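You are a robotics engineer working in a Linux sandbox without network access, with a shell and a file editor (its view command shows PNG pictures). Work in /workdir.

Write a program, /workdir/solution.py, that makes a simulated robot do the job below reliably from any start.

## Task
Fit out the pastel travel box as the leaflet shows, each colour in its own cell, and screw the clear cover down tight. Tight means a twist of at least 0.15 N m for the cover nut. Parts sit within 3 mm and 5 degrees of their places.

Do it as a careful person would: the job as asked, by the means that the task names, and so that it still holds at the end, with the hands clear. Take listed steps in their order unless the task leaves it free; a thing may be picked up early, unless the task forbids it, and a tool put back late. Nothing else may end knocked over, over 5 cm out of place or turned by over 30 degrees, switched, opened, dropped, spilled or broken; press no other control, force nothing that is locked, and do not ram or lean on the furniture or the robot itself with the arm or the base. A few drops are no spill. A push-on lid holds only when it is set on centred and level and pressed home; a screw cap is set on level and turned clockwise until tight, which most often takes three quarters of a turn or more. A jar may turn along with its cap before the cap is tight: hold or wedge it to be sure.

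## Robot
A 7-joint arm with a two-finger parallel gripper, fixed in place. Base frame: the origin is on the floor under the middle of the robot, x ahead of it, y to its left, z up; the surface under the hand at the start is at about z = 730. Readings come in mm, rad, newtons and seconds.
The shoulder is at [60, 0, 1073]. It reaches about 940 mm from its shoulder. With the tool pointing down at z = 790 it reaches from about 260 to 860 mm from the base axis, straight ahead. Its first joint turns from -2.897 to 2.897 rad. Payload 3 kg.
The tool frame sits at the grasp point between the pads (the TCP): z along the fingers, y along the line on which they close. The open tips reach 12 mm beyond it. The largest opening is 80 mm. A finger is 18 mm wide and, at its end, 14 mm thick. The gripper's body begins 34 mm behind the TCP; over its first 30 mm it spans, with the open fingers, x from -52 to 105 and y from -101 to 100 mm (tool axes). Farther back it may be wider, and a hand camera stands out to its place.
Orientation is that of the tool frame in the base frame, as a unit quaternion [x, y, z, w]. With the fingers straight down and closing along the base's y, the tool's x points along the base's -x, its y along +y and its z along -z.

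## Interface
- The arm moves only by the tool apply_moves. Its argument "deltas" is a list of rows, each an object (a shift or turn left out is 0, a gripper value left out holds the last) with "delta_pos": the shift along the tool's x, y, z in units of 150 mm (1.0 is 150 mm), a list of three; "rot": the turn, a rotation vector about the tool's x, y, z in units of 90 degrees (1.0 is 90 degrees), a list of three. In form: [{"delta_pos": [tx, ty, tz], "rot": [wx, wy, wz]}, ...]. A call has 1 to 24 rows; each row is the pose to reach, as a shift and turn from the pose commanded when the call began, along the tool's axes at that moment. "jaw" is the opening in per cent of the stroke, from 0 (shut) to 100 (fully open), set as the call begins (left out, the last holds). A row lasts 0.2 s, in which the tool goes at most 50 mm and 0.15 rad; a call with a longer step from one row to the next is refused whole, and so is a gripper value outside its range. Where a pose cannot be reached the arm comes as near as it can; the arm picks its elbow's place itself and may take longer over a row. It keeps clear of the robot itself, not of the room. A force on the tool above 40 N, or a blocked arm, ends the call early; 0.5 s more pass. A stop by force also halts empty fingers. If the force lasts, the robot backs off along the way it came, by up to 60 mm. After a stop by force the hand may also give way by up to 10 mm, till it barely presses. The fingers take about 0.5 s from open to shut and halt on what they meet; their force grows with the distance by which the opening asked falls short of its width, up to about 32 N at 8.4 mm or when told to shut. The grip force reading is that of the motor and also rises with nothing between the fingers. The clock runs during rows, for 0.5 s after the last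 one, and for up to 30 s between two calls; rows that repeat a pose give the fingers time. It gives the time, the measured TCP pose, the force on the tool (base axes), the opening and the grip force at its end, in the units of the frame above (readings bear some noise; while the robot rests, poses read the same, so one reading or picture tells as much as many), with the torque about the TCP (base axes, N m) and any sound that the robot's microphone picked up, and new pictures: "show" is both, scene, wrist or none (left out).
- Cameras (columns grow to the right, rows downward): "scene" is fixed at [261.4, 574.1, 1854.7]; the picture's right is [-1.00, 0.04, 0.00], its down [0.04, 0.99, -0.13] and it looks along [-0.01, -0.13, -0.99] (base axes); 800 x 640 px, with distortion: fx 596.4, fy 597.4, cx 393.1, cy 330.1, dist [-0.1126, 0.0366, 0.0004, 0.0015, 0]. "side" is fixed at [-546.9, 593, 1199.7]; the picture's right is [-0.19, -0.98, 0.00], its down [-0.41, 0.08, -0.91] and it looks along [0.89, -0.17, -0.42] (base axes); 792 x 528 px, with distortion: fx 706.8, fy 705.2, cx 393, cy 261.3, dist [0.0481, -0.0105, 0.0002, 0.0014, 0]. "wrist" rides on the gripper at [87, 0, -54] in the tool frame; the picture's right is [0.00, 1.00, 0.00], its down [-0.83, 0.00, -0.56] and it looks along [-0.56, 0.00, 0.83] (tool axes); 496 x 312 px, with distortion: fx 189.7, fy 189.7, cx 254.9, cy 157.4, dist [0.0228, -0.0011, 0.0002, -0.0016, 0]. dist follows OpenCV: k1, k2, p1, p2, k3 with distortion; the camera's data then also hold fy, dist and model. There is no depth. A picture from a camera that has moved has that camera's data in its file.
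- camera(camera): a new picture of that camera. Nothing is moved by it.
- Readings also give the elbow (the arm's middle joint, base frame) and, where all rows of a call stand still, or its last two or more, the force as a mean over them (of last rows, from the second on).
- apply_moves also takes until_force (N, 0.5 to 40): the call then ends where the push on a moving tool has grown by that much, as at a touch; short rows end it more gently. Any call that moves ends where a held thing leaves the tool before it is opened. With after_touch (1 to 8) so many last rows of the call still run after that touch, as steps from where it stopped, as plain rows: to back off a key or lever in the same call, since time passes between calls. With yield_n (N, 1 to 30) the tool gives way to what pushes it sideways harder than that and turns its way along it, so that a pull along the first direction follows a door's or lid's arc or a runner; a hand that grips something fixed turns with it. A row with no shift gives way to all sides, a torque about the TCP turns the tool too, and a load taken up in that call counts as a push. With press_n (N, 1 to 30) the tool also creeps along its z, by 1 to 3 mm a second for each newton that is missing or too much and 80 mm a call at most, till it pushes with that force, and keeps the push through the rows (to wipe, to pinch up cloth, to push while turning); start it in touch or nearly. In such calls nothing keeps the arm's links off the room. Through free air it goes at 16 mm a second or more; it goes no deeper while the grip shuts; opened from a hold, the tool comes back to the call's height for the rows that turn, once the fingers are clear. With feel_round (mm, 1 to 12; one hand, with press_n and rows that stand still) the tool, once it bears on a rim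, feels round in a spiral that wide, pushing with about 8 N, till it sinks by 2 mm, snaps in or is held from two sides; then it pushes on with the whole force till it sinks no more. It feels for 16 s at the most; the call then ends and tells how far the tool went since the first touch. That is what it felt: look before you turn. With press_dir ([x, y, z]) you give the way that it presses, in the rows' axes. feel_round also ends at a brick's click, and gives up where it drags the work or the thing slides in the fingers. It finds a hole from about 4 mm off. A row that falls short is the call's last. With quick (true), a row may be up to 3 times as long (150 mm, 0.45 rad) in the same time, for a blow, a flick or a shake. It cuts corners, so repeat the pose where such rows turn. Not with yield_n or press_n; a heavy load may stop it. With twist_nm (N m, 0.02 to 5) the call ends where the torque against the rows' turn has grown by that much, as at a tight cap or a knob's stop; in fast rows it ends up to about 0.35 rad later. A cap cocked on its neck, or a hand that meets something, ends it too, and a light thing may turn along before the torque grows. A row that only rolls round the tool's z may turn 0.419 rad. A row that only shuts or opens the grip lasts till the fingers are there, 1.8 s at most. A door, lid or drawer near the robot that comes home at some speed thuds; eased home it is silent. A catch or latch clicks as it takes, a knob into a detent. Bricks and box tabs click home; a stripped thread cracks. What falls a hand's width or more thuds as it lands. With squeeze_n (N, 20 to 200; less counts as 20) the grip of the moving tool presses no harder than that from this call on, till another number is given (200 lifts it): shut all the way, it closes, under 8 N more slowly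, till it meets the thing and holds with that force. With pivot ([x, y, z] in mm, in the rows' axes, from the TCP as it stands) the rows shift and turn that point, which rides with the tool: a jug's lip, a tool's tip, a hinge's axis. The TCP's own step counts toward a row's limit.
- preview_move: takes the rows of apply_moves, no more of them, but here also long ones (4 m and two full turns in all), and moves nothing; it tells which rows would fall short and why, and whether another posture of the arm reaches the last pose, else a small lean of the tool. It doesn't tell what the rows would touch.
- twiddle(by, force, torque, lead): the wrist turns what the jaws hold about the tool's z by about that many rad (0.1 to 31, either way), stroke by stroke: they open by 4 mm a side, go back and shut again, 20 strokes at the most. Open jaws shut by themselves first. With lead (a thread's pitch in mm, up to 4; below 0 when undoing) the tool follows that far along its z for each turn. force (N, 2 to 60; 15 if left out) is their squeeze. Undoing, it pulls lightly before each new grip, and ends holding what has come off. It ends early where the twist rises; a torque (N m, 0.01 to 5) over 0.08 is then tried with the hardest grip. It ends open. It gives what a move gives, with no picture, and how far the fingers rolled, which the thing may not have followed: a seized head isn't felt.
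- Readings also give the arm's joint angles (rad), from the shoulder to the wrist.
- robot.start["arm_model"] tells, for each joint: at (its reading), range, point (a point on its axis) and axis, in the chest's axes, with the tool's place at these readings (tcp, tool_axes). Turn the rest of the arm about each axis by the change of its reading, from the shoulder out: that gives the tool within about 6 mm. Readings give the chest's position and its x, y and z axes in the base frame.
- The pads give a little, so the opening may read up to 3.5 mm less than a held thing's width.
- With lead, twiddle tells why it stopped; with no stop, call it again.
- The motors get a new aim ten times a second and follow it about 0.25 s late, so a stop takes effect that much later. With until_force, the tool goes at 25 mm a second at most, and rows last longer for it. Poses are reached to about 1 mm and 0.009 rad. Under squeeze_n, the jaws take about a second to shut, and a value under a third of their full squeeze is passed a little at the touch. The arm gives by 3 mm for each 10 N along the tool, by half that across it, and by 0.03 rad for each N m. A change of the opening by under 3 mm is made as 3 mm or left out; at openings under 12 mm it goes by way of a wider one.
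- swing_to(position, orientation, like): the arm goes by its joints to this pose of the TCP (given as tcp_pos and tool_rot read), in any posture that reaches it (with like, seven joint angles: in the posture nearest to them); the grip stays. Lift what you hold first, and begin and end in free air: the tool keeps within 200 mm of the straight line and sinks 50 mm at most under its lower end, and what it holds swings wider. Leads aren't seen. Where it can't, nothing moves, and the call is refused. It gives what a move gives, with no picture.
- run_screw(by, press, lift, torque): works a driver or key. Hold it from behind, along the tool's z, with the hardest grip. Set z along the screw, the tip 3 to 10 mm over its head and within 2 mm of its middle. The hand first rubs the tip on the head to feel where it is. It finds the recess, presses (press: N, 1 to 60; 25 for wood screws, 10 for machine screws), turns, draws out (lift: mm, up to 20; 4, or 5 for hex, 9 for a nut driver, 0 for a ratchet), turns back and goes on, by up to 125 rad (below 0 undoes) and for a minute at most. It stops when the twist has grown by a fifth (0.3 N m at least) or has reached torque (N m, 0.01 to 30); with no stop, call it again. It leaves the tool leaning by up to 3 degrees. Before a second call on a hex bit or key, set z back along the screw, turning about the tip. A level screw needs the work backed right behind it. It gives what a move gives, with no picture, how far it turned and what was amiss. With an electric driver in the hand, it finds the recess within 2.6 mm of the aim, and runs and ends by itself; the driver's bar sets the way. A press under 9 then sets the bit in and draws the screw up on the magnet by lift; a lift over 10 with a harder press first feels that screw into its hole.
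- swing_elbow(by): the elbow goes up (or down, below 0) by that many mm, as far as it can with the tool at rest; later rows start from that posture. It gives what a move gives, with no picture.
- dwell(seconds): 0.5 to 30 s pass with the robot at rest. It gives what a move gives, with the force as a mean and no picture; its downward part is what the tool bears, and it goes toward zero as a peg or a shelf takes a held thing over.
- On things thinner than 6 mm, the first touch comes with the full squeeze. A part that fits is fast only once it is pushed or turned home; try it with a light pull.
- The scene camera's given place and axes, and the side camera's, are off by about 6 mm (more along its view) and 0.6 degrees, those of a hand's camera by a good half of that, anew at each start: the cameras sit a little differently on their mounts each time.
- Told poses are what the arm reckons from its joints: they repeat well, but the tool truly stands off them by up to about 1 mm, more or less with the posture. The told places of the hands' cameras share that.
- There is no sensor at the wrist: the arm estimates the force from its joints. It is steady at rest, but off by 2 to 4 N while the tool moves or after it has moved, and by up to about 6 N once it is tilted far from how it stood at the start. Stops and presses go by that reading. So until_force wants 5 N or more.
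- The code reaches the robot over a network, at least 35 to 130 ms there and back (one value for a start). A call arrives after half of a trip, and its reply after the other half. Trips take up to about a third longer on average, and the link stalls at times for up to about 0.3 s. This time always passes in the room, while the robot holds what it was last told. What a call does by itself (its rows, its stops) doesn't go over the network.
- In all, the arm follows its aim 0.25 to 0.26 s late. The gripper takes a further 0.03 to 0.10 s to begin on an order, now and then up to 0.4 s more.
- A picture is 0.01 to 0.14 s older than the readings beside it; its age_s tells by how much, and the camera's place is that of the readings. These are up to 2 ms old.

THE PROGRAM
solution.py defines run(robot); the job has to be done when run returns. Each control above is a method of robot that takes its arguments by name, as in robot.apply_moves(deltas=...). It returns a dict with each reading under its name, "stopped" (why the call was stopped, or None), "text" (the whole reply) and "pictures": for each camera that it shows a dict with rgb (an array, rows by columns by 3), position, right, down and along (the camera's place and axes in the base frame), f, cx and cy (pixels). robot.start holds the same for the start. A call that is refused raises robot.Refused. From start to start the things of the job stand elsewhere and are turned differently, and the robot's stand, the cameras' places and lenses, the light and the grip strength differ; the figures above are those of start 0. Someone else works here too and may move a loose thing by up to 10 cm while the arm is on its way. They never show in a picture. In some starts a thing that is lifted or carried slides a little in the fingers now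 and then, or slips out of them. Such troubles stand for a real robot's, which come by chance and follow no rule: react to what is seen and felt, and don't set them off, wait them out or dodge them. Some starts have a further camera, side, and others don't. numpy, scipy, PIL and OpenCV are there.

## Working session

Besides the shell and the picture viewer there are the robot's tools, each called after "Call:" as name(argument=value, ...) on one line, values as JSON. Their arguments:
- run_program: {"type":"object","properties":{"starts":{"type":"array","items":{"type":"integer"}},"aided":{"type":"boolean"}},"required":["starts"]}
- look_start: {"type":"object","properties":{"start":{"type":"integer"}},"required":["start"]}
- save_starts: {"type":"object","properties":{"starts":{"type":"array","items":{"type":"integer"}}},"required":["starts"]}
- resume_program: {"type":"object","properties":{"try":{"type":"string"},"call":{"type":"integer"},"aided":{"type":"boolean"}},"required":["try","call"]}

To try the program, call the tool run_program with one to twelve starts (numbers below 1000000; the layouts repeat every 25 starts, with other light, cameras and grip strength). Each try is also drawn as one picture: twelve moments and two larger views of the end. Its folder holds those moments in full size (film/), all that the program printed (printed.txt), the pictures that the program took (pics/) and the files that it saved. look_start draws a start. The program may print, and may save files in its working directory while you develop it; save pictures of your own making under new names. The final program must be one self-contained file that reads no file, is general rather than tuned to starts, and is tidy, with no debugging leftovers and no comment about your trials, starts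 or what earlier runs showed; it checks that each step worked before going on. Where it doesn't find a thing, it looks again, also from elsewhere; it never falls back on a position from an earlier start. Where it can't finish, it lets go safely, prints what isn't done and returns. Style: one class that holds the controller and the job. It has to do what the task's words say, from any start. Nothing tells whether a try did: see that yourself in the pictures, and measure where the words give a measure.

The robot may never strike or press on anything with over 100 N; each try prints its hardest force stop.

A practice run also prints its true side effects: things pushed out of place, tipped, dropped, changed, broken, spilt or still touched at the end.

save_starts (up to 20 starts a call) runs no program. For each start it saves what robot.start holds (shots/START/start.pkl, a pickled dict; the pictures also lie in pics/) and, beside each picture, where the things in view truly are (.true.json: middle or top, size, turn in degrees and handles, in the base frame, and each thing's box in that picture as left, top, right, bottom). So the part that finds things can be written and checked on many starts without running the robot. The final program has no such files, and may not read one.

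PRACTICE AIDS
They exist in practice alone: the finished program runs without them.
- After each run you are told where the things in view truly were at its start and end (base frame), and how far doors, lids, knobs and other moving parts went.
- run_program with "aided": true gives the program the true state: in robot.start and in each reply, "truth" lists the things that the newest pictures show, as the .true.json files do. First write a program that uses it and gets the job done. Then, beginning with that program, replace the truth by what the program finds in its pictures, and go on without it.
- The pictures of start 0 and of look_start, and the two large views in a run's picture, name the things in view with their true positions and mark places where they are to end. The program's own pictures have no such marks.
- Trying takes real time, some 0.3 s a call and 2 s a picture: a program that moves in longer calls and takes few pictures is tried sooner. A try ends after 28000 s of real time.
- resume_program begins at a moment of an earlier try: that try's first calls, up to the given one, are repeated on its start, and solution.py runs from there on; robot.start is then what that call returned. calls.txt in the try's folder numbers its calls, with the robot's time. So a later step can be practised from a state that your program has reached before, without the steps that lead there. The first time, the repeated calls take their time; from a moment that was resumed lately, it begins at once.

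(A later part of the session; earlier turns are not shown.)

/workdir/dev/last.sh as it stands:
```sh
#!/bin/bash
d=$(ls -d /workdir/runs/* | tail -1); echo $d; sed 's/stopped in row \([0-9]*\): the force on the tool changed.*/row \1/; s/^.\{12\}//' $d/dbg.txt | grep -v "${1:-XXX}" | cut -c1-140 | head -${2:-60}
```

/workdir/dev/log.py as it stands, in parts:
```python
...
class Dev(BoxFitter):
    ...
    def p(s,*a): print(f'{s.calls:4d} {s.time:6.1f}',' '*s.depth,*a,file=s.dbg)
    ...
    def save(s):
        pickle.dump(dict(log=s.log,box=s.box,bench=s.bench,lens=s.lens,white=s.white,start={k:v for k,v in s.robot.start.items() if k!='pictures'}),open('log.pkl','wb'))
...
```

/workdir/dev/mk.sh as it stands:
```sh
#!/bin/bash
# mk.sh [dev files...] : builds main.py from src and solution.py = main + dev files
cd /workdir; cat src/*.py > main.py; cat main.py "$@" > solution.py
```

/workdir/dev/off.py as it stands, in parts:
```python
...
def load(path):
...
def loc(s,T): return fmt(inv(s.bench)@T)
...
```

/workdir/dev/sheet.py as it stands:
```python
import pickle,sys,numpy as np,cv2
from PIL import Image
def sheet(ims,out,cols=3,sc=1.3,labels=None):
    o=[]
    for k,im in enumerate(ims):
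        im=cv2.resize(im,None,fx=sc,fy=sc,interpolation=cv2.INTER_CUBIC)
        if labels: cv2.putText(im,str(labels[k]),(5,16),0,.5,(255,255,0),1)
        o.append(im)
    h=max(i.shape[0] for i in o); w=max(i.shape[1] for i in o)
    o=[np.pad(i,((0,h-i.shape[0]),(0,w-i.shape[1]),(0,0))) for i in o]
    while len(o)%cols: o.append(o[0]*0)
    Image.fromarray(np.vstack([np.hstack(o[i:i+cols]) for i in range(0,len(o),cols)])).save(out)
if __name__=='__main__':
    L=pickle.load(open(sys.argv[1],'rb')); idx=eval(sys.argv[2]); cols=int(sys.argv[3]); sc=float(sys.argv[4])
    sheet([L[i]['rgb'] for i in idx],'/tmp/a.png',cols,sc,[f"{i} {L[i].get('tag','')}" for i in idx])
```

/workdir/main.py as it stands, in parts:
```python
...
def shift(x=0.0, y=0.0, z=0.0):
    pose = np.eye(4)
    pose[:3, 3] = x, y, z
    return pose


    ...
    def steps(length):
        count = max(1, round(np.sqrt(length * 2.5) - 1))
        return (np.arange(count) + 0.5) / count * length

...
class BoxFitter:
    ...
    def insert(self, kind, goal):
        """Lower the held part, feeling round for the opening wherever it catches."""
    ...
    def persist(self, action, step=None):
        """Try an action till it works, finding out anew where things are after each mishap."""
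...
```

```bash
cd /workdir && dev/last.sh 'box \[\|^ *[0-9. ]* [a-z]* 0\.' 70 | cut -c1-150
```

```text
/workdir/runs/067_start86
 == 4 long divider real 0
   no grasp [7.1 -97.1 21.9 | 0.3 p-0.1 r85.4 v] 2.7
   locate [0]  [7.2 -97.2 22.5 | 0.3 p-0.1 r87.2 v] 0.63
   drag [9.4 -101.9 37.9 | -89.7 p10.0 r0.0 v] -> [-11.7 -123.2 37.9 | -89.7 p10.0 r0.0 v]
   STOP [9.5 -82.4 37.5 | -90.1 p10.1 r0.2 v] F [-0.1 -0.1  1.2] w 0.0 row 8
   locate [1]  [-11.9 -109.0 2.1 | 0.7 p0.0 r90.0] 0.38
   no grasp [-11.9 -109.0 2.1 | 0.7 p0.0 r90.0] 2.7
   take [-63.9 -119.2 31.6 | 0.3 p-0.1 r-2.8 v] gap 3.3 cost 5.1 direct False t 2.7 w 40.0 
   TROUBLE the hand cannot get at the long divider
 == recover
 regain 2 [-0.0 0.1 0.0 | -0.0 p0.0 r0.0]
 survey 15 to pic 26
 == 4 long divider real 128
   TROUBLE the long divider is not to be seen
 == recover
 regain 27 [0.1 -0.1 0.0 | 0.0 p0.0 r0.0]
 survey 15 to pic 51
 == 4 long divider real 218
   TROUBLE the long divider is not to be seen
 == recover
 regain 52 [0.0 -0.2 0.0 | -0.0 p0.0 r0.0]
 survey 15 to pic 76
 == 4 long divider real 311
   TROUBLE the long divider is not to be seen
 == recover
 regain 77 [-0.1 0.2 0.0 | -0.0 p0.0 r0.0]
 survey 15 to pic 101
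 == 4 long divider real 399
   TROUBLE the long divider is not to be seen
 == recover
 regain 102 [-0.2 0.0 0.0 | -0.0 p0.0 r0.0]
 survey 16 to pic 126
     long divider 0.35 [33.3 -105.3 6.2 | -179.3 p0.0 r88.3 v]
 == 4 long divider real 491
   no grasp [33.3 -105.3 6.2 | -179.3 p0.0 r88.3 v] 3.0
   locate [127]  [32.8 -105.6 2.0 | -179.3 p-0.0 r90.0 v] 0.39
   locate [128]  [182.8 -148.1 6.5 | 0.0 p-0.0 r0.0] 0.67
   locate [128, 129]  [182.7 -148.0 7.1 | 0.0 p0.0 r0.0] 0.64
   take [182.8 -148.1 14.7 | -130.0 p0.0 r0.0 v] gap 2.7 cost 0.4 direct True t 0.3 w 23.0 [0.8 0.0 8.5 | -130.0 p-0.0 r0.0 v]
   set down [-160.0 -170.0 7.0 | 0.2 p0.0 r0.0]
   STOP [-116.1 -145.6 56.0 | -130.0 p-0.1 r-0.2 v] F [0.2 2.  1.5] w 0.0 stopped in row 8: the held thing left the tool; the commanded pose
   TROUBLE the way was cut short (stopped in row 8: the held thing left the tool; the commanded pose is now the measured one)
 == recover
 regain 130 [0.3 0.0 0.0 | 0.0 p0.0 r0.0]
 survey 15 to pic 154
 == 4 long divider real 622
   TROUBLE the long divider is not to be seen
 == recover
 regain 155 [-0.2 -0.2 0.0 | -0.0 p0.0 r0.0]
 survey 15 to pic 179
 == 4 long divider real 713
   TROUBLE the long divider is not to be seen
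                             ~~~~~~~~~~~^^^^^^   File "solution.py", line 1397, in choose     raise Trouble(f"the {step.name} is not to be s
```

```bash
cd /workdir && grep -B3 '40 N' runs/067*/dbg.txt | cut -c1-170; python - <<'E'
import sys; sys.path.insert(0,'/workdir/dev')
from off import *
f,V=load('067_start86')
ims=[cv2.resize(V[i].rgb,None,fx=1.5,fy=1.5) for i in (0,1,8,25)]
cv2.imwrite('/tmp/a.png',np.vstack([np.hstack(ims[:2]),np.hstack(ims[2:])])[...,::-1])
print(loc(f,shift(496,14,753)), loc(f,f.box))
E
```

```text
[0.1 -106.9 14.9 | 89.3 p0.0 r0.0] [-0.2 -20.2 0.0 | 0.2 p0.0 r0.0]
```

View /tmp/a.png

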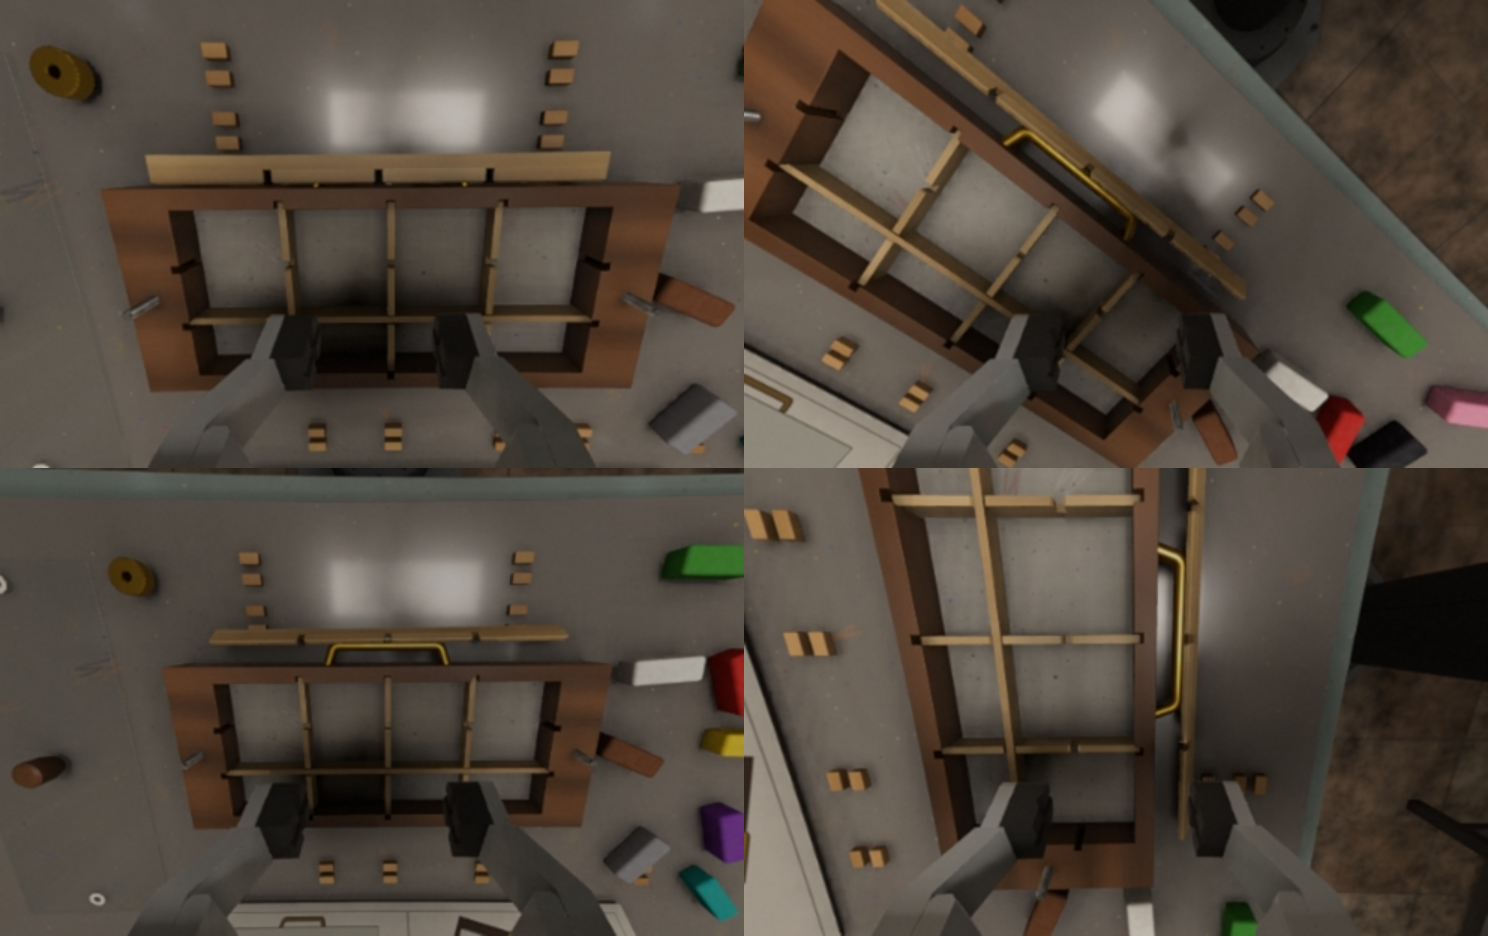

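```bash
cd /workdir && for d in runs/0*; do [ -f $d/dbg.txt ] || continue; n=$(grep -c 'STOP.*held thing left' $d/dbg.txt); c=$(grep -c '  take \[' $d/dbg.txt); f=$(grep -c FAULT $d/dbg.txt); [ $n -gt 0 ] && echo "$(basename $d) slips $n takes $c faults $f: $(awk '/== [0-9]/{s=$5" "$6} /STOP.*held thing left/{printf "%s %s %s %s; ", s,$4,$5,$6}' $d/dbg.txt | cut -c1-150)"; done; ls -d runs/0* | wc -l; cat runs/0*/dbg.txt | grep -c '  take \['
```

```text
031_start12 slips 2 takes 39 faults 0: nut real [433.2 33.7 54.2; nut real [436.3 47.8 52.2; 
031_start9 slips 1 takes 22 faults 0: short divider [14.0 6.1 102.1; 
039_start54 slips 1 takes 25 faults 0: nut real [250.8 26.9 98.5; 
043_start81 slips 1 takes 23 faults 0: nut real [363.0 -143.8 61.6; 
045_start69 slips 1 takes 27 faults 5: nut real [414.8 -33.8 60.4; 
046_start69 slips 1 takes 2 faults 0: nut real [-3.1 -138.3 73.1; 
055_start104 slips 1 takes 27 faults 0: short divider [8.2 0.4 107.2; 
055_start112 slips 1 takes 31 faults 1: long divider [-33.3 -7.8 131.1; 
055_start86 slips 1 takes 30 faults 1: long divider [45.8 -53.6 98.4; 
061_start112 slips 1 takes 1 faults 0:  [-417.4 -48.6 31.0; 
067_start86 slips 1 takes 2 faults 0: long divider [-116.1 -145.6 56.0; 
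149
1991
```

```bash
cd /workdir && cat > dev/fault2.py <<'E'

ATTEMPTS=4
class Faulty2(Faulty):
    def __init__(s,robot):
        super().__init__(robot); s.faults={k:'drop' for k in (0,1,2,3,4)}
def run(robot):
    s=Faulty2(robot)
    try:
        s.persist(s.find_box); s.persist(s.survey)
        for step in s.steps[:5]: s.persist(s.install,step)
    except Exception: s.p(traceback.format_exc()[-150:].replace('\n',' '))
    finally: s.save(); print('done',sum(t.done for t in s.steps),'real',round(time.time()-s.t0))
E
dev/mk.sh dev/log.py dev/fault.py dev/fault2.py; python -c "import solution"
```

```text
(no output)
```

Call:
run_program(starts=[0,1,2,3,5,6,7,8], aided=true)

```text
start 0: the program ran to its end; ended at 714 s after 344 calls; force stops 0; side effects: none; picture: runs/068_start0/film.png
truly, at the start (base frame, mm): pastel travel box middle [429.0, 387.0, 764.0], turned -45.0 degrees; short divider middle [203.0, 771.0, 745.0], turned 126.0 degrees; short divider middle [448.0, 571.0, 747.0], turned -45.0 degrees; short divider middle [593.0, 404.0, 747.0], turned -45.0 degrees; long divider middle [327.0, 284.0, 747.0], turned -45.0 degrees; long divider middle [352.0, 310.0, 747.0], turned -45.0 degrees; jumbo pastel middle [215.0, 587.0, 748.0], turned -46.0 degrees; jumbo pastel middle [98.0, 517.0, 748.0], turned 58.0 degrees; jumbo pastel middle [150.0, 436.0, 748.0], turned 30.0 degrees; jumbo pastel middle [122.0, 667.0, 748.0], turned -89.0 degrees; jumbo pastel middle [51.0, 560.0, 748.0], turned 67.0 degrees; jumbo pastel middle [375.0, 713.0, 748.0], turned -93.0 degrees; jumbo pastel middle [175.0, 634.0, 748.0], turned 51.0 degrees; jumbo pastel middle [315.0, 571.0, 748.0], turned -49.0 degrees; jumbo pastel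 middle [186.0, 525.0, 748.0], turned -101.0 degrees; jumbo pastel middle [273.0, 696.0, 748.0], turned -106.0 degrees
truly, at the end (base frame, mm): pastel travel box middle [429.0, 387.0, 764.0], turned -45.0 degrees; short divider middle [203.0, 771.0, 745.0], turned 126.0 degrees; short divider middle [391.0, 440.0, 755.0], turned -135.0 degrees; short divider middle [561.0, 387.0, 741.0], turned -37.0 degrees; long divider middle [327.0, 284.0, 747.0], turned -45.0 degrees; long divider middle [352.0, 310.0, 747.0], turned -45.0 degrees; jumbo pastel middle [215.0, 587.0, 748.0], turned -46.0 degrees; jumbo pastel middle [98.0, 517.0, 748.0], turned 58.0 degrees; jumbo pastel middle [150.0, 436.0, 748.0], turned 30.0 degrees; jumbo pastel middle [122.0, 667.0, 748.0], turned -89.0 degrees; jumbo pastel middle [51.0, 560.0, 748.0], turned 67.0 degrees; jumbo pastel middle [375.0, 713.0, 748.0], turned -93.0 degrees; jumbo pastel middle [175.0, 634.0, 748.0], turned 51.0 degrees; jumbo pastel middle [315.0, 571.0, 748.0], turned -49.0 degrees; jumbo pastel middle [186.0, 525.0, 748.0], turned -101.0 degrees; jumbo pastel middle [273.0, 696.0, 748.0], turned -106.0 degrees
done 1 real 1667

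start 1: the program ran to its end; ended at 1897 s after 932 calls; force stops 0; side effects: none; picture: runs/068_start1/film.png
truly, at the start (base frame, mm): pastel travel box middle [429.0, 387.0, 764.0], turned -45.0 degrees; short divider middle [378.0, 619.0, 747.0], turned -45.0 degrees; short divider middle [325.0, 684.0, 747.0], turned -126.0 degrees; short divider middle [593.0, 404.0, 747.0], turned -45.0 degrees; long divider middle [352.0, 221.0, 747.0], turned 135.0 degrees; long divider middle [352.0, 310.0, 747.0], turned -45.0 degrees; jumbo pastel middle [204.0, 674.0, 748.0], turned -28.0 degrees; jumbo pastel middle [126.0, 648.0, 748.0], turned 48.0 degrees; jumbo pastel middle [183.0, 558.0, 748.0], turned -105.0 degrees; jumbo pastel middle [6.0, 692.0, 739.0], turned -20.0 degrees; jumbo pastel middle [289.0, 524.0, 748.0], turned -144.0 degrees; jumbo pastel middle [323.0, 609.0, 748.0], turned 16.0 degrees; jumbo pastel middle [120.0, 748.0, 739.0], turned 138.0 degrees; jumbo pastel middle [436.0, 553.0, 748.0], turned -126.0 degrees; jumbo pastel middle [218.0, 433.0, 748.0], turned 64.0 degrees; jumbo pastel middle [186.0, 762.0, 745.0], turned 133.0 degrees
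truly, at the end (base frame, mm): pastel travel box middle [430.0, 386.0, 764.0], turned -45.0 degrees; short divider middle [438.0, 394.0, 755.0], turned -135.0 degrees; short divider middle [483.0, 349.0, 755.0], turned -135.0 degrees; short divider middle [393.0, 439.0, 755.0], turned 45.0 degrees; long divider middle [352.0, 220.0, 747.0], turned 135.0 degrees; long divider middle [696.0, 48.0, 732.0], turned -135.0 degrees; jumbo pastel middle [204.0, 674.0, 748.0], turned -28.0 degrees; jumbo pastel middle [260.0, 498.0, 748.0], turned 47.0 degrees; jumbo pastel middle [183.0, 558.0, 748.0], turned -104.0 degrees; jumbo pastel middle [6.0, 692.0, 739.0], turned -20.0 degrees; jumbo pastel middle [104.0, 485.0, 748.0], turned -84.0 degrees; jumbo pastel middle [323.0, 609.0, 748.0], turned 16.0 degrees; jumbo pastel middle [120.0, 748.0, 739.0], turned 138.0 degrees; jumbo pastel middle [435.0, 553.0, 748.0], turned -126.0 degrees; jumbo pastel middle [245.0, 570.0, 748.0], turned 62.0 degrees; jumbo pastel middle [185.0, 762.0, 745.0], turned 133.0 degrees
done 3 real 2712

start 2: the program ran to its end; ended at 1076 s after 554 calls; force stops 0; side effects: none; picture: runs/068_start2/film.png
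truly, at the start (base frame, mm): pastel travel box middle [436.0, 391.0, 764.0], turned -44.0 degrees; short divider middle [382.0, 622.0, 747.0], turned -44.0 degrees; short divider middle [491.0, 516.0, 747.0], turned -44.0 degrees; short divider middle [599.0, 410.0, 747.0], turned -44.0 degrees; long divider middle [334.0, 287.0, 747.0], turned -44.0 degrees; long divider middle [359.0, 313.0, 747.0], turned -44.0 degrees; jumbo pastel middle [173.0, 686.0, 748.0], turned 100.0 degrees; jumbo pastel middle [220.0, 611.0, 748.0], turned 78.0 degrees; jumbo pastel middle [278.0, 531.0, 748.0], turned -50.0 degrees; jumbo pastel middle [46.0, 526.0, 748.0], turned 148.0 degrees; jumbo pastel middle [124.0, 725.0, 739.0], turned -151.0 degrees; jumbo pastel middle [243.0, 692.0, 748.0], turned 117.0 degrees; jumbo pastel middle [160.0, 545.0, 748.0], turned -55.0 degrees; jumbo pastel middle [318.0, 704.0, 748.0], turned -94.0 degrees; jumbo pastel middle [301.0, 577.0, 748.0], turned -45.0 degrees; jumbo pastel middle [201.0, 748.0, 748.0], turned 163.0 degrees
truly, at the end (base frame, mm): pastel travel box middle [436.0, 391.0, 764.0], turned -44.0 degrees; short divider middle [393.0, 575.0, 741.0], turned -56.0 degrees; short divider middle [397.0, 443.0, 755.0], turned 46.0 degrees; short divider middle [569.0, 393.0, 741.0], turned -39.0 degrees; long divider middle [334.0, 287.0, 747.0], turned -44.0 degrees; long divider middle [359.0, 313.0, 747.0], turned -44.0 degrees; jumbo pastel middle [173.0, 686.0, 748.0], turned 100.0 degrees; jumbo pastel middle [108.0, 543.0, 748.0], turned 108.0 degrees; jumbo pastel middle [123.0, 472.0, 748.0], turned -80.0 degrees; jumbo pastel middle [46.0, 526.0, 748.0], turned 148.0 degrees; jumbo pastel middle [124.0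, 725.0, 739.0], turned -151.0 degrees; jumbo pastel middle [220.0, 686.0, 748.0], turned 117.0 degrees; jumbo pastel middle [160.0, 545.0, 748.0], turned -55.0 degrees; jumbo pastel middle [150.0, 611.0, 748.0], turned -5.0 degrees; jumbo pastel middle [195.0, 430.0, 748.0], turned -45.0 degrees; jumbo pastel middle [201.0, 747.0, 748.0], turned 163.0 degrees
done 1 real 1977

start 3: the program ran to its end; ended at 908 s after 431 calls; force stops 0; side effects: none; picture: runs/068_start3/film.png
truly, at the start (base frame, mm): pastel travel box middle [429.0, 387.0, 764.0], turned -45.0 degrees; short divider middle [322.0, 713.0, 747.0], turned -149.0 degrees; short divider middle [486.0, 511.0, 747.0], turned -45.0 degrees; short divider middle [593.0, 404.0, 747.0], turned -45.0 degrees; long divider middle [356.0, 229.0, 747.0], turned 128.0 degrees; long divider middle [243.0, 424.0, 747.0], turned -48.0 degrees; jumbo pastel middle [120.0, 527.0, 748.0], turned 51.0 degrees; jumbo pastel middle [182.0, 641.0, 748.0], turned 143.0 degrees; jumbo pastel middle [103.0, 592.0, 748.0], turned -167.0 degrees; jumbo pastel middle [14.0, 678.0, 739.0], turned 45.0 degrees; jumbo pastel middle [40.0, 628.0, 739.0], turned -105.0 degrees; jumbo pastel middle [377.0, 595.0, 748.0], turned -52.0 degrees; jumbo pastel middle [98.0, 733.0, 739.0], turned -179.0 degrees; jumbo pastel middle [315.0, 571.0, 748.0], turned -49.0 degrees; jumbo pastel middle [239.0, 587.0, 748.0], turned -31.0 degrees; jumbo pastel middle [178.0, 718.0, 748.0], turned 52.0 degrees
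truly, at the end (base frame, mm): pastel travel box middle [429.0, 387.0, 764.0], turned -45.0 degrees; short divider middle [322.0, 713.0, 747.0], turned -149.0 degrees; short divider middle [465.0, 484.0, 741.0], turned -54.0 degrees; short divider middle [391.0, 440.0, 755.0], turned 45.0 degrees; long divider middle [356.0, 229.0, 747.0], turned 128.0 degrees; long divider middle [243.0, 424.0, 747.0], turned -48.0 degrees; jumbo pastel middle [119.0, 527.0, 748.0], turned 51.0 degrees; jumbo pastel middle [182.0, 641.0, 748.0], turned 143.0 degrees; jumbo pastel middle [358.0, 288.0, 748.0], turned 133.0 degrees; jumbo pastel middle [14.0, 678.0, 739.0], turned 45.0 degrees; jumbo pastel middle [246.0, 514.0, 748.0], turned -45.0 degrees; jumbo pastel middle [133.0, 598.0, 748.0], turned -22.0 degrees; jumbo pastel middle [98.0, 733.0, 739.0], turned -179.0 degrees; jumbo pastel middle [62.0, 557.0, 748.0], turned 11.0 degrees; jumbo pastel middle [239.0, 587.0, 748.0], turned -31.0 degrees; jumbo pastel middle [178.0, 718.0, 748.0], turned 52.0 degrees
done 1 real 1814

start 5: the program ran to its end; ended at 468 s after 244 calls; force stops 0; side effects: none; picture: runs/068_start5/film.png
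truly, at the start (base frame, mm): pastel travel box middle [590.0, 63.0, 764.0], turned -89.0 degrees; short divider middle [725.0, 497.0, 739.0], turned -24.0 degrees; short divider middle [711.0, 372.0, 747.0], turned -58.0 degrees; short divider middle [720.0, -39.0, 747.0], turned -89.0 degrees; long divider middle [445.0, 60.0, 747.0], turned -89.0 degrees; long divider middle [481.0, 61.0, 747.0], turned -89.0 degrees; jumbo pastel middle [575.0, 356.0, 748.0], turned -90.0 degrees; jumbo pastel middle [462.0, 594.0, 739.0], turned -115.0 degrees; jumbo pastel middle [575.0, 261.0, 748.0], turned -128.0 degrees; jumbo pastel middle [424.0, 423.0, 748.0], turned -69.0 degrees; jumbo pastel middle [502.0, 258.0, 748.0], turned 21.0 degrees; jumbo pastel middle [634.0, 357.0, 748.0], turned -92.0 degrees; jumbo pastel middle [476.0, 528.0, 739.0], turned -142.0 degrees; jumbo pastel middle [661.0, 268.0, 748.0], turned -155.0 degrees; jumbo pastel middle [524.0, 323.0, 748.0], turned 9.0 degrees; jumbo pastel middle [640.0, 408.0, 748.0], turned 172.0 degrees
truly, at the end (base frame, mm): pastel travel box middle [590.0, 63.0, 764.0], turned -89.0 degrees; short divider middle [725.0, 497.0, 739.0], turned -24.0 degrees; short divider middle [711.0, 372.0, 747.0], turned -58.0 degrees; short divider middle [694.0, 24.0, 744.0], turned -73.0 degrees; long divider middle [445.0, 60.0, 747.0], turned -89.0 degrees; long divider middle [481.0, 61.0, 747.0], turned -89.0 degrees; jumbo pastel middle [574.0, 356.0, 748.0], turned -90.0 degrees; jumbo pastel middle [462.0, 594.0, 739.0], turned -115.0 degrees; jumbo pastel middle [575.0, 261.0, 748.0], turned -128.0 degrees; jumbo pastel middle [424.0, 423.0, 748.0], turned -69.0 degrees; jumbo pastel middle [502.0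, 258.0, 748.0], turned 21.0 degrees; jumbo pastel middle [634.0, 357.0, 748.0], turned -92.0 degrees; jumbo pastel middle [476.0, 528.0, 739.0], turned -142.0 degrees; jumbo pastel middle [661.0, 268.0, 748.0], turned -155.0 degrees; jumbo pastel middle [524.0, 323.0, 748.0], turned 9.0 degrees; jumbo pastel middle [640.0, 408.0, 748.0], turned 172.0 degrees
done 0 real 1290

start 6: the program ran to its end; ended at 1228 s after 615 calls; force stops 0; side effects: none; picture: runs/068_start6/film.png
truly, at the start (base frame, mm): pastel travel box middle [598.0, 24.0, 764.0], turned -89.0 degrees; short divider middle [751.0, 358.0, 747.0], turned -115.0 degrees; short divider middle [724.0, 75.0, 747.0], turned -89.0 degrees; short divider middle [707.0, -116.0, 747.0], turned 98.0 degrees; long divider middle [452.0, 21.0, 747.0], turned -89.0 degrees; long divider middle [488.0, 22.0, 747.0], turned -89.0 degrees; jumbo pastel middle [431.0, 353.0, 748.0], turned -119.0 degrees; jumbo pastel middle [422.0, 278.0, 748.0], turned -89.0 degrees; jumbo pastel middle [588.0, 318.0, 748.0], turned -55.0 degrees; jumbo pastel middle [458.0, 280.0, 748.0], turned 84.0 degrees; jumbo pastel middle [512.0, 398.0, 748.0], turned -116.0 degrees; jumbo pastel middle [641.0, 318.0, 748.0], turned -92.0 degrees; jumbo pastel middle [501.0, 538.0, 739.0], turned -10.0 degrees; jumbo pastel middle [675.0, 329.0, 748.0], turned 93.0 degrees; jumbo pastel middle [581.0, 413.0, 748.0], turned 75.0 degrees; jumbo pastel middle [699.0, 247.0, 748.0], turned 171.0 degrees
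truly, at the end (base frame, mm): pastel travel box middle [598.0, 24.0, 764.0], turned -89.0 degrees; short divider middle [751.0, 358.0, 747.0], turned -115.0 degrees; short divider middle [690.0, 74.0, 741.0], turned -82.0 degrees; short divider middle [607.0, 89.0, 755.0], turned -179.0 degrees; long divider middle [452.0, 21.0, 747.0], turned -89.0 degrees; long divider middle [488.0, 22.0, 747.0], turned -89.0 degrees; jumbo pastel middle [431.0, 353.0, 748.0], turned -119.0 degrees; jumbo pastel middle [422.0, 278.0, 748.0], turned -89.0 degrees; jumbo pastel middle [588.0, 318.0, 748.0], turned -55.0 degrees; jumbo pastel middle [458.0, 280.0, 748.0], turned 84.0 degrees; jumbo pastel middle [512.0, 398.0, 748.0], turned -116.0 degrees; jumbo pastel middle [641.0, 318.0, 748.0], turned -92.0 degrees; jumbo pastel middle [501.0, 538.0, 739.0], turned -10.0 degrees; jumbo pastel middle [675.0, 329.0, 748.0], turned 93.0 degrees; jumbo pastel middle [581.0, 413.0, 748.0], turned 75.0 degrees; jumbo pastel middle [573.0, 244.0, 748.0], turned 173.0 degrees
done 1 real 2142

start 7: the program ran to its end; ended at 735 s after 367 calls; force stops 0; side effects: none; picture: runs/068_start7/film.png
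truly, at the start (base frame, mm): pastel travel box middle [415.0, 360.0, 764.0], turned -45.0 degrees; short divider middle [362.0, 592.0, 747.0], turned -45.0 degrees; short divider middle [470.0, 485.0, 747.0], turned -45.0 degrees; short divider middle [579.0, 378.0, 747.0], turned -45.0 degrees; long divider middle [313.0, 257.0, 747.0], turned -45.0 degrees; long divider middle [388.0, 250.0, 747.0], turned -42.0 degrees; jumbo pastel middle [110.0, 682.0, 744.0], turned 127.0 degrees; jumbo pastel middle [87.0, 443.0, 748.0], turned 146.0 degrees; jumbo pastel middle [118.0, 519.0, 748.0], turned -42.0 degrees; jumbo pastel middle [-32.0, 630.0, 739.0], turned 54.0 degrees; jumbo pastel middle [45.0, 535.0, 748.0], turned -2.0 degrees; jumbo pastel middle [203.0, 753.0, 747.0], turned 97.0 degrees; jumbo pastel middle [239.0, 501.0, 748.0], turned -31.0 degrees; jumbo pastel middle [183.0, 660.0, 748.0], turned -10.0 degrees; jumbo pastel middle [175.0, 546.0, 748.0], turned 54.0 degrees; jumbo pastel middle [266.0, 707.0, 748.0], turned 8.0 degrees
truly, at the end (base frame, mm): pastel travel box middle [417.0, 362.0, 764.0], turned -44.0 degrees; short divider middle [255.0, 572.0, 747.0], turned -45.0 degrees; short divider middle [378.0, 414.0, 755.0], turned 46.0 degrees; short divider middle [578.0, 378.0, 747.0], turned -45.0 degrees; long divider middle [313.0, 257.0, 747.0], turned -45.0 degrees; long divider middle [388.0, 250.0, 747.0], turned -42.0 degrees; jumbo pastel middle [110.0, 682.0, 744.0], turned 127.0 degrees; jumbo pastel middle [87.0, 443.0, 748.0], turned 146.0 degrees; jumbo pastel middle [118.0, 519.0, 748.0], turned -42.0 degrees; jumbo pastel middle [-32.0, 630.0, 739.0], turned 54.0 degrees; jumbo pastel middle [45.0, 535.0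, 748.0], turned -2.0 degrees; jumbo pastel middle [202.0, 753.0, 747.0], turned 97.0 degrees; jumbo pastel middle [239.0, 501.0, 748.0], turned -31.0 degrees; jumbo pastel middle [183.0, 660.0, 748.0], turned -10.0 degrees; jumbo pastel middle [175.0, 546.0, 748.0], turned 54.0 degrees; jumbo pastel middle [266.0, 707.0, 748.0], turned 8.0 degrees
done 1 real 1666

start 8: the program ran to its end; ended at 1085 s after 614 calls; force stops 0; side effects: none; picture: runs/068_start8/film.png
truly, at the start (base frame, mm): pastel travel box middle [419.0, 422.0, 764.0], turned -44.0 degrees; short divider middle [363.0, 653.0, 747.0], turned -44.0 degrees; short divider middle [410.0, 571.0, 747.0], turned -39.0 degrees; short divider middle [582.0, 442.0, 747.0], turned -44.0 degrees; long divider middle [320.0, 275.0, 747.0], turned 138.0 degrees; long divider middle [343.0, 343.0, 747.0], turned -44.0 degrees; jumbo pastel middle [96.0, 744.0, 739.0], turned 56.0 degrees; jumbo pastel middle [99.0, 631.0, 748.0], turned -46.0 degrees; jumbo pastel middle [13.0, 576.0, 748.0], turned -61.0 degrees; jumbo pastel middle [1.0, 652.0, 739.0], turned 35.0 degrees; jumbo pastel middle [153.0, 677.0, 748.0], turned 8.0 degrees; jumbo pastel middle [317.0, 624.0, 748.0], turned 83.0 degrees; jumbo pastel middle [197.0, 610.0, 748.0], turned 25.0 degrees; jumbo pastel middle [331.0, 733.0, 748.0], turned -37.0 degrees; jumbo pastel middle [234.0, 514.0, 748.0], turned -84.0 degrees; jumbo pastel middle [265.0, 762.0, 748.0], turned 138.0 degrees
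truly, at the end (base frame, mm): pastel travel box middle [405.0, 408.0, 764.0], turned -44.0 degrees; short divider middle [366.0, 459.0, 755.0], turned -134.0 degrees; short divider middle [458.0, 370.0, 755.0], turned -134.0 degrees; short divider middle [412.0, 414.0, 755.0], turned 46.0 degrees; long divider middle [398.0, 401.0, 755.0], turned 136.0 degrees; long divider middle [425.0, 429.0, 755.0], turned -44.0 degrees; jumbo pastel middle [260.0, 574.0, 748.0], turned 115.0 degrees; jumbo pastel middle [99.0, 631.0, 748.0], turned -46.0 degrees; jumbo pastel middle [14.0, 576.0, 748.0], turned -61.0 degrees; jumbo pastel middle [1.0, 652.0, 739.0], turned 35.0 degrees; jumbo pastel middle [153.0, 677.0, 748.0], turned 8.0 degrees; jumbo pastel middle [317.0, 623.0, 748.0], turned 83.0 degrees; jumbo pastel middle [197.0, 610.0, 748.0], turned 25.0 degrees; jumbo pastel middle [331.0, 733.0, 748.0], turned -37.0 degrees; jumbo pastel middle [234.0, 514.0, 748.0], turned -84.0 degrees; jumbo pastel middle [265.0, 762.0, 748.0], turned 138.0 degrees
done 5 real 1901
```

```bash
cd /workdir; for r in 0 1 2 3 5 6 7 8; do echo "## $r"; awk '/== [0-9]/{n++; print "   state",n-1,"call",$1} /FAULT|TROUBLE/{print substr($0,13,110)} /survey/{first=1} /^ *[0-9]+ +[0-9.]+ +(short|long) divider 0/{L=L substr($0,14,80) "\n"}' runs/068_start$r/dbg.txt | grep -v 'TROUBLE dropped' | paste -s -d' ' | sed 's/  */ /g' | cut -c1-900; done
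```

```text
## 0
 state 0 call 68 FAULT drop [-215.9 125.7 86.6 | -3.7 p-0.3 r0.1] state 1 call 139 state 2 call 168 FAULT drop [91.7 88.9 88.5 | 11.6 p3.2 r15.1] state 3 call 233 TROUBLE the hand cannot get at the short divider state 4 call 287 TROUBLE the hand cannot get at the short divider state 5 call 342 TROUBLE the hand cannot get at the short divider
## 1
 state 0 call 68 FAULT drop [-29.4 21.8 94.5 | 71.9 p3.5 r1.0] state 1 call 132 state 2 call 213 FAULT drop [-18.7 9.8 95.4 | -81.8 p-1.8 r0.2] state 3 call 279 state 4 call 305 FAULT drop [-114.6 64.8 90.3 | 95.1 p-0.3 r-0.0] state 5 call 370 TROUBLE the short divider does not go in state 6 call 456 state 7 call 484 FAULT drop [-1.3 -79.9 88.7 | -0.2 p-0.0 r0.1] state 8 call 549 TROUBLE the hand cannot get at the long divider state 9 call 679 TROUBLE the hand cannot get at the long divider state 10 call 807 TROUBLE the hand cannot get at the long divider
## 2
 state 0 call 68 FAULT drop [-143.9 59.9 90.6 | -36.5 p-6.3 r8.4] state 1 call 132 state 2 call 159 FAULT drop [92.0 88.5 88.4 | 11.3 p3.3 r15.5] state 3 call 224 TROUBLE the hand cannot get at the short divider state 4 call 351 TROUBLE the hand cannot get at the short divider state 5 call 479 TROUBLE the hand cannot get at the short divider
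## 3
 state 0 call 66 FAULT drop [5.6 43.2 93.6 | 53.9 p5.8 r4.2] state 1 call 130 state 2 call 226 FAULT drop [-42.3 87.6 88.6 | -13.4 p-3.5 r14.7] state 3 call 289 TROUBLE the hand cannot get at the short divider state 4 call 374 TROUBLE the hand cannot get at the short divider state 5 call 429 TROUBLE the hand cannot get at the short divider
## 5
 state 0 call 68 FAULT drop [39.0 63.8 91.5 | 35.3 p6.3 r8.7] state 1 call 131 TROUBLE the hand cannot get at the short divider state 2 call 185 TROUBLE the hand cannot get at the short divider state 3 call 242 TROUBLE the hand cannot get at the short divider
## 6
 state 0 call 67 FAULT drop [-50.6 86.4 88.9 | 13.4 p3.7 r15.0] state 1 call 130 state 2 call 156 TROUBLE the hand cannot get at the short divider state 3 call 283 TROUBLE the hand cannot get at the short divider state 4 call 412 TROUBLE the hand cannot get at the short divider state 5 call 540 TROUBLE the hand cannot get at the short divider
## 7
 state 0 call 67 FAULT drop [-64.6 -0.1 95.9 | 89.9 p-0.1 r-0.1] state 1 call 132 state 2 call 158 FAULT drop [-0.1 -0.2 96.0 | -90.0 p0.3 r-0.1] state 3 call 223 TROUBLE the short divider does not go in state 4 call 311 TROUBLE the hand cannot get at the short divider state 5 call 365 TROUBLE the hand cannot get at the short divider
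## 8
 state 0 call 68 FAULT drop [-121.7 44.0 93.6 | -52.8 p-6.0 r4.5] state 1 call 131 state 2 call 238 FAULT drop [-0.2 -0.8 95.7 | 89.9 p0.0 r0.0] state 3 call 304 state 4 call 330 FAULT drop [-76.3 83.6 87.8 | -12.4 p-2.4 r7.1] state 5 call 404 state 6 call 431 FAULT drop [0.4 19.1 96.4 | 0.1 p-0.1 r-0.0] state 7 call 497 state 8 call 523 FAULT drop [23.4 -124.5 88.7 | 1.2 p-0.2 r0.2] state 9 call 588
```

```bash
cd /workdir && for r in 0 2 3 5 6; do echo "## $r"; awk '/FAULT drop/{delete L; k=0} {L[k++]=$0} END{for(i=0;i<k;i++) print substr(L[i],1,130)}' runs/068_start$r/dbg.txt | grep -v 'box \[\|regain\|recover\|survey\|^ *[0-9]* *[0-9.]*  *[a-z]* 0\.\|long div' | cut -c12- | head -22; done
```

```text
## 0
    FAULT drop [91.7 88.9 88.5 | 11.6 p3.2 r15.1]
    TROUBLE dropped
      short divider 0.56 [92.7 82.2 3.2 | 7.6 p-0.0 r89.2]
      short divider 0.57 [-431.7 101.8 6.4 | 171.0 p-6.8 r-2.0]
  == 1 short divider real 1061
    no grasp [92.7 82.2 3.2 | 7.6 p-0.0 r89.2] 11.0
    locate [91]  [92.5 82.3 2.3 | 7.7 p-0.0 r90.0 v] 0.52
    no grasp [92.5 82.3 2.3 | 7.7 p-0.0 r90.0 v] 13.7
    take [93.8 110.7 21.9 | -0.2 p-0.0 r-18.0 v] gap 3.4 cost 3.2 direct True t 13.7 w 39.9 
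    TROUBLE the hand cannot get at the short divider
      short divider 0.58 [92.8 82.3 2.6 | 7.7 p-0.0 r89.3 v]
      short divider 0.57 [-431.2 102.2 6.5 | 170.8 p-7.1 r-2.9]
  == 1 short divider real 1348
    no grasp [92.8 82.3 2.6 | 7.7 p-0.0 r89.3 v] 6.9
    locate [117]  [92.6 82.5 2.3 | 7.7 p0.0 r90.0 v] 0.53
    no grasp [92.6 82.5 2.3 | 7.7 p0.0 r90.0 v] 8.7
    take [93.9 110.7 21.9 | -0.2 p-0.0 r-18.0 v] gap 3.4 cost 3.2 direct True t 8.7 w 39.9 
    TROUBLE the hand cannot get at the short divider
      short divider 0.58 [92.5 82.4 2.6 | 7.7 p0.0 r89.7 v]
      short divider 0.55 [-431.5 102.4 6.4 | 171.0 p-6.8 r-3.3]
  == 1 short divider real 1625
    no grasp [92.5 82.4 2.6 | 7.7 p0.0 r89.7 v] 9.5
## 2
    FAULT drop [92.0 88.5 88.4 | 11.3 p3.3 r15.5]
    TROUBLE dropped
      short divider 0.58 [93.8 83.6 2.8 | 5.2 p-0.5 r89.1 v]
      short divider 0.52 [-158.8 91.2 3.4 | 169.1 p0.6 r-87.3]
  == 1 short divider real 992
    no grasp [-158.8 91.2 3.4 | 169.1 p0.6 r-87.3] 7.0
    locate [89]  [-159.5 91.4 2.4 | 168.6 p0.0 r-90.0] 0.58
    locate [90] white [-226.2 28.9 9.2 | 0.7 p0.0 r-0.0] 0.5
    locate [90, 91] white [-226.4 28.9 9.5 | -0.3 p-0.0 r0.0] 0.52
    take [-226.2 28.9 23.7 | 0.7 p0.0 r0.0 v] gap 8.5 cost 0.0 direct True t 0.0 w 18.4 [-0.1 -0.0 14.4 | 0.0 p0.0 r-0.
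    set down [-200.0 -150.0 9.5 | -0.3 p0.0 r0.0]
    STOP [-200.0 -148.9 23.9 | -0.2 p0.0 r0.0 v] F [ 2.3 -1.1  1.9] w 18.4 stopped in row 5: the force on the tool chan
    no grasp [-159.5 91.4 2.4 | 168.6 p0.0 r-90.0] 7.8
    locate [92]  [-159.3 91.5 2.4 | 168.7 p0.0 r-90.0] 0.58
    locate [93] purple [-303.4 131.8 9.4 | 130.0 p0.0 r-0.0] 0.69
    locate [93, 94] purple [-303.5 132.0 9.4 | 129.6 p0.0 r-0.0] 0.63
    take [-307.2 128.6 23.4 | -50.0 p-0.0 r-12.0 v] gap 5.5 cost 4.8 direct False t 7.1 w 19.4 [-0.1 -0.0 14.0 | 180.0 
    set down [-360.0 -50.0 9.5 | -140.6 p0.0 r0.0]
    STOP [-360.2 -49.3 25.6 | 39.3 p0.1 r0.2 v] F [1.1 0.2 0.1] w 19.4 stopped in row 5: the force on the tool changed 
    no grasp [-159.3 91.5 2.4 | 168.7 p0.0 r-90.0] 8.1
    locate [95]  [-159.5 91.4 2.3 | 168.8 p0.0 r-90.0] 0.6
    locate [96] red [-211.4 -20.4 9.2 | 174.5 p-0.0 r-0.0] 0.82
## 3
    FAULT drop [-42.3 87.6 88.6 | -13.4 p-3.5 r14.7]
    TROUBLE dropped
      short divider 0.54 [-306.2 144.9 8.3 | 75.9 p0.0 r0.0]
      short divider 0.52 [-43.6 83.5 3.3 | 171.0 p-0.3 r-89.7 v]
  == 1 short divider real 1261
    no grasp [-43.6 83.5 3.3 | 171.0 p-0.3 r-89.7 v] 6.3
    locate [101]  [-43.7 83.4 2.4 | 171.1 p-0.0 r-90.0 v] 0.54
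    locate [102] teal [-185.0 100.3 9.4 | 173.5 p0.0 r-0.0] 0.65
    locate [102, 103] teal [-184.7 100.4 9.4 | 173.1 p-0.0 r-0.1] 0.54
    take [-185.5 95.3 23.4 | -6.5 p-0.0 r-12.0 v] gap 5.5 cost 4.9 direct False t 5.6 w 18.5 [0.0 -0.0 13.9 | 180.0 p0.
    set down [-360.0 -70.0 9.5 | -157.0 p0.0 r0.0]
    STOP [-359.8 -70.0 25.0 | 23.0 p0.1 r-0.1 v] F [-0.1  3.   0.7] w 18.5 stopped in row 4: the force on the tool chan
    no grasp [-43.7 83.4 2.4 | 171.1 p-0.0 r-90.0 v] 7.2
    locate [104]  [-43.7 83.6 2.3 | 171.0 p-0.0 r-90.0 v] 0.53
    locate [105] purple [-211.4 40.0 9.3 | -4.5 p-0.0 r-0.0] 0.76
    locate [105, 106] purple [-211.5 40.1 9.6 | -4.4 p-0.0 r-0.0] 0.66
    take [-211.4 40.0 23.8 | -4.5 p-0.0 r0.0 v] gap 11.8 cost 0.0 direct True t 0.0 w 18.0 [0.4 -0.0 14.3 | 0.0 p0.0 r-
    set down [-380.0 -150.0 9.5 | 55.6 p0.0 r0.0]
    STOP [-380.4 -150.5 23.8 | 55.7 p-0.1 r-0.1 v] F [0.8 3.6 0.6] w 18.0 stopped in row 5: the force on the tool chang
    no grasp [-43.7 83.6 2.3 | 171.0 p-0.0 r-90.0 v] 10.1
    locate [107]  [-43.6 83.4 2.3 | 170.9 p-0.0 r-90.0] 0.54
    no grasp [-43.6 83.4 2.3 | 170.9 p-0.0 r-90.0] 8.6
## 5
    FAULT drop [39.0 63.8 91.5 | 35.3 p6.3 r8.7]
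    TROUBLE dropped
      short divider 0.64 [-431.6 132.5 0.6 | 64.8 p4.3 r-86.3 v]
      short divider 0.57 [-306.6 116.8 8.9 | 31.0 p-0.0 r0.1]
      short divider 0.53 [40.4 92.9 6.8 | 15.4 p0.6 r81.8 v]
  == 0 short divider real 563
    no grasp [40.4 92.9 6.8 | 15.4 p0.6 r81.8 v] 10.9
    locate [57]  [40.1 95.3 2.2 | 15.5 p0.0 r90.0] 0.53
    no grasp [40.1 95.3 2.2 | 15.5 p0.0 r90.0] 8.6
    take [93.7 111.4 21.9 | -0.2 p-0.0 r-18.0 v] gap 3.4 cost 3.2 direct True t 8.6 w 40.0 
    TROUBLE the hand cannot get at the short divider
      short divider 0.61 [-431.4 132.4 1.1 | 64.8 p4.6 r-86.2 v]
      short divider 0.52 [-306.7 117.1 8.9 | 31.1 p-0.0 r0.1]
      short divider 0.46 [40.7 93.5 6.5 | 15.6 p-0.5 r85.0 v]
  == 0 short divider real 871
    no grasp [40.7 93.5 6.5 | 15.6 p-0.5 r85.0 v] 12.5
    locate [83]  [40.1 95.5 2.2 | 15.4 p0.0 r90.0] 0.52
    no grasp [40.1 95.5 2.2 | 15.4 p0.0 r90.0] 2.6
    take [93.8 111.6 21.9 | -0.2 p-0.0 r-18.0 v] gap 3.4 cost 3.2 direct True t 2.6 w 40.0 
    TROUBLE the hand cannot get at the short divider
      short divider 0.62 [-431.0 132.5 1.0 | 64.8 p4.5 r-86.2 v]
      short divider 0.53 [-306.6 116.9 8.9 | 31.1 p0.0 r0.1]
## 6
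    FAULT drop [-50.6 86.4 88.9 | 13.4 p3.7 r15.0]
    TROUBLE dropped
      short divider 0.61 [-330.7 151.6 8.4 | 153.7 p-0.0 r-0.1]
      short divider 0.56 [141.6 97.2 8.2 | 7.0 p-0.0 r0.1]
      short divider 0.55 [-48.0 83.7 3.4 | 6.6 p-0.4 r86.0]
  == 0 short divider real 504
    locate [57]  [141.9 97.3 8.1 | 7.0 p-0.0 r0.0] 0.58
    locate [57, 58]  [141.9 97.3 8.0 | 7.0 p-0.0 r0.1] 0.6
    take [172.2 96.6 20.6 | -173.0 p0.0 r12.0 v] gap 4.4 cost 2.3 direct True t 10.9 w 3.0 [29.9 -0.0 13.6 | 180.0 p0.0
    grip 59 [30.1 -0.3 13.6 | 180.0 p0.0 r0.0 v] 0.6 0.6 0.4
    grip 60 [29.8 -0.3 13.5 | -180.0 p-0.0 r0.0 v] 0.56 0.57 0.3
    goal [-64.3 29.8 30.5 | -90.0 p0.0 r0.0 v] off [-0.4 -0.2 -25.4 | -0.1 p-0.1 r-0.1]
    STOP [-64.7 30.1 29.3 | -89.9 p0.1 r0.1 v] F [ 0.4  1.1 -0.1] w 3.0 stopped in row 8: the force on the tool changed
    STOP [-64.1 41.9 36.9 | -89.9 p0.1 r0.1 v] F [0.9 1.4 0.6] w 0.0 stopped in row 8: the force on the tool changed by
    proud -0.1
    STOP [-64.4 -40.9 37.0 | -89.9 p0.1 r0.1 v] F [ 0.9 -0.6  1.2] w 0.0 stopped in row 8: the force on the tool change
    inspect 61 [-0.4 0.4 -0.0 | 0.0 p0.0 r-0.0] 0.66 
  == 1 short divider real 571
    no grasp [-48.0 83.7 3.4 | 6.6 p-0.4 r86.0] 11.8
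    locate [62]  [-48.5 83.8 2.3 | 6.8 p-0.0 r90.0] 0.51
    locate [63] grey [-221.1 95.9 9.4 | 80.4 p0.0 r0.0] 0.49
    locate [63, 64] grey [-221.0 95.8 9.5 | 79.8 p0.1 r0.0] 0.42
```

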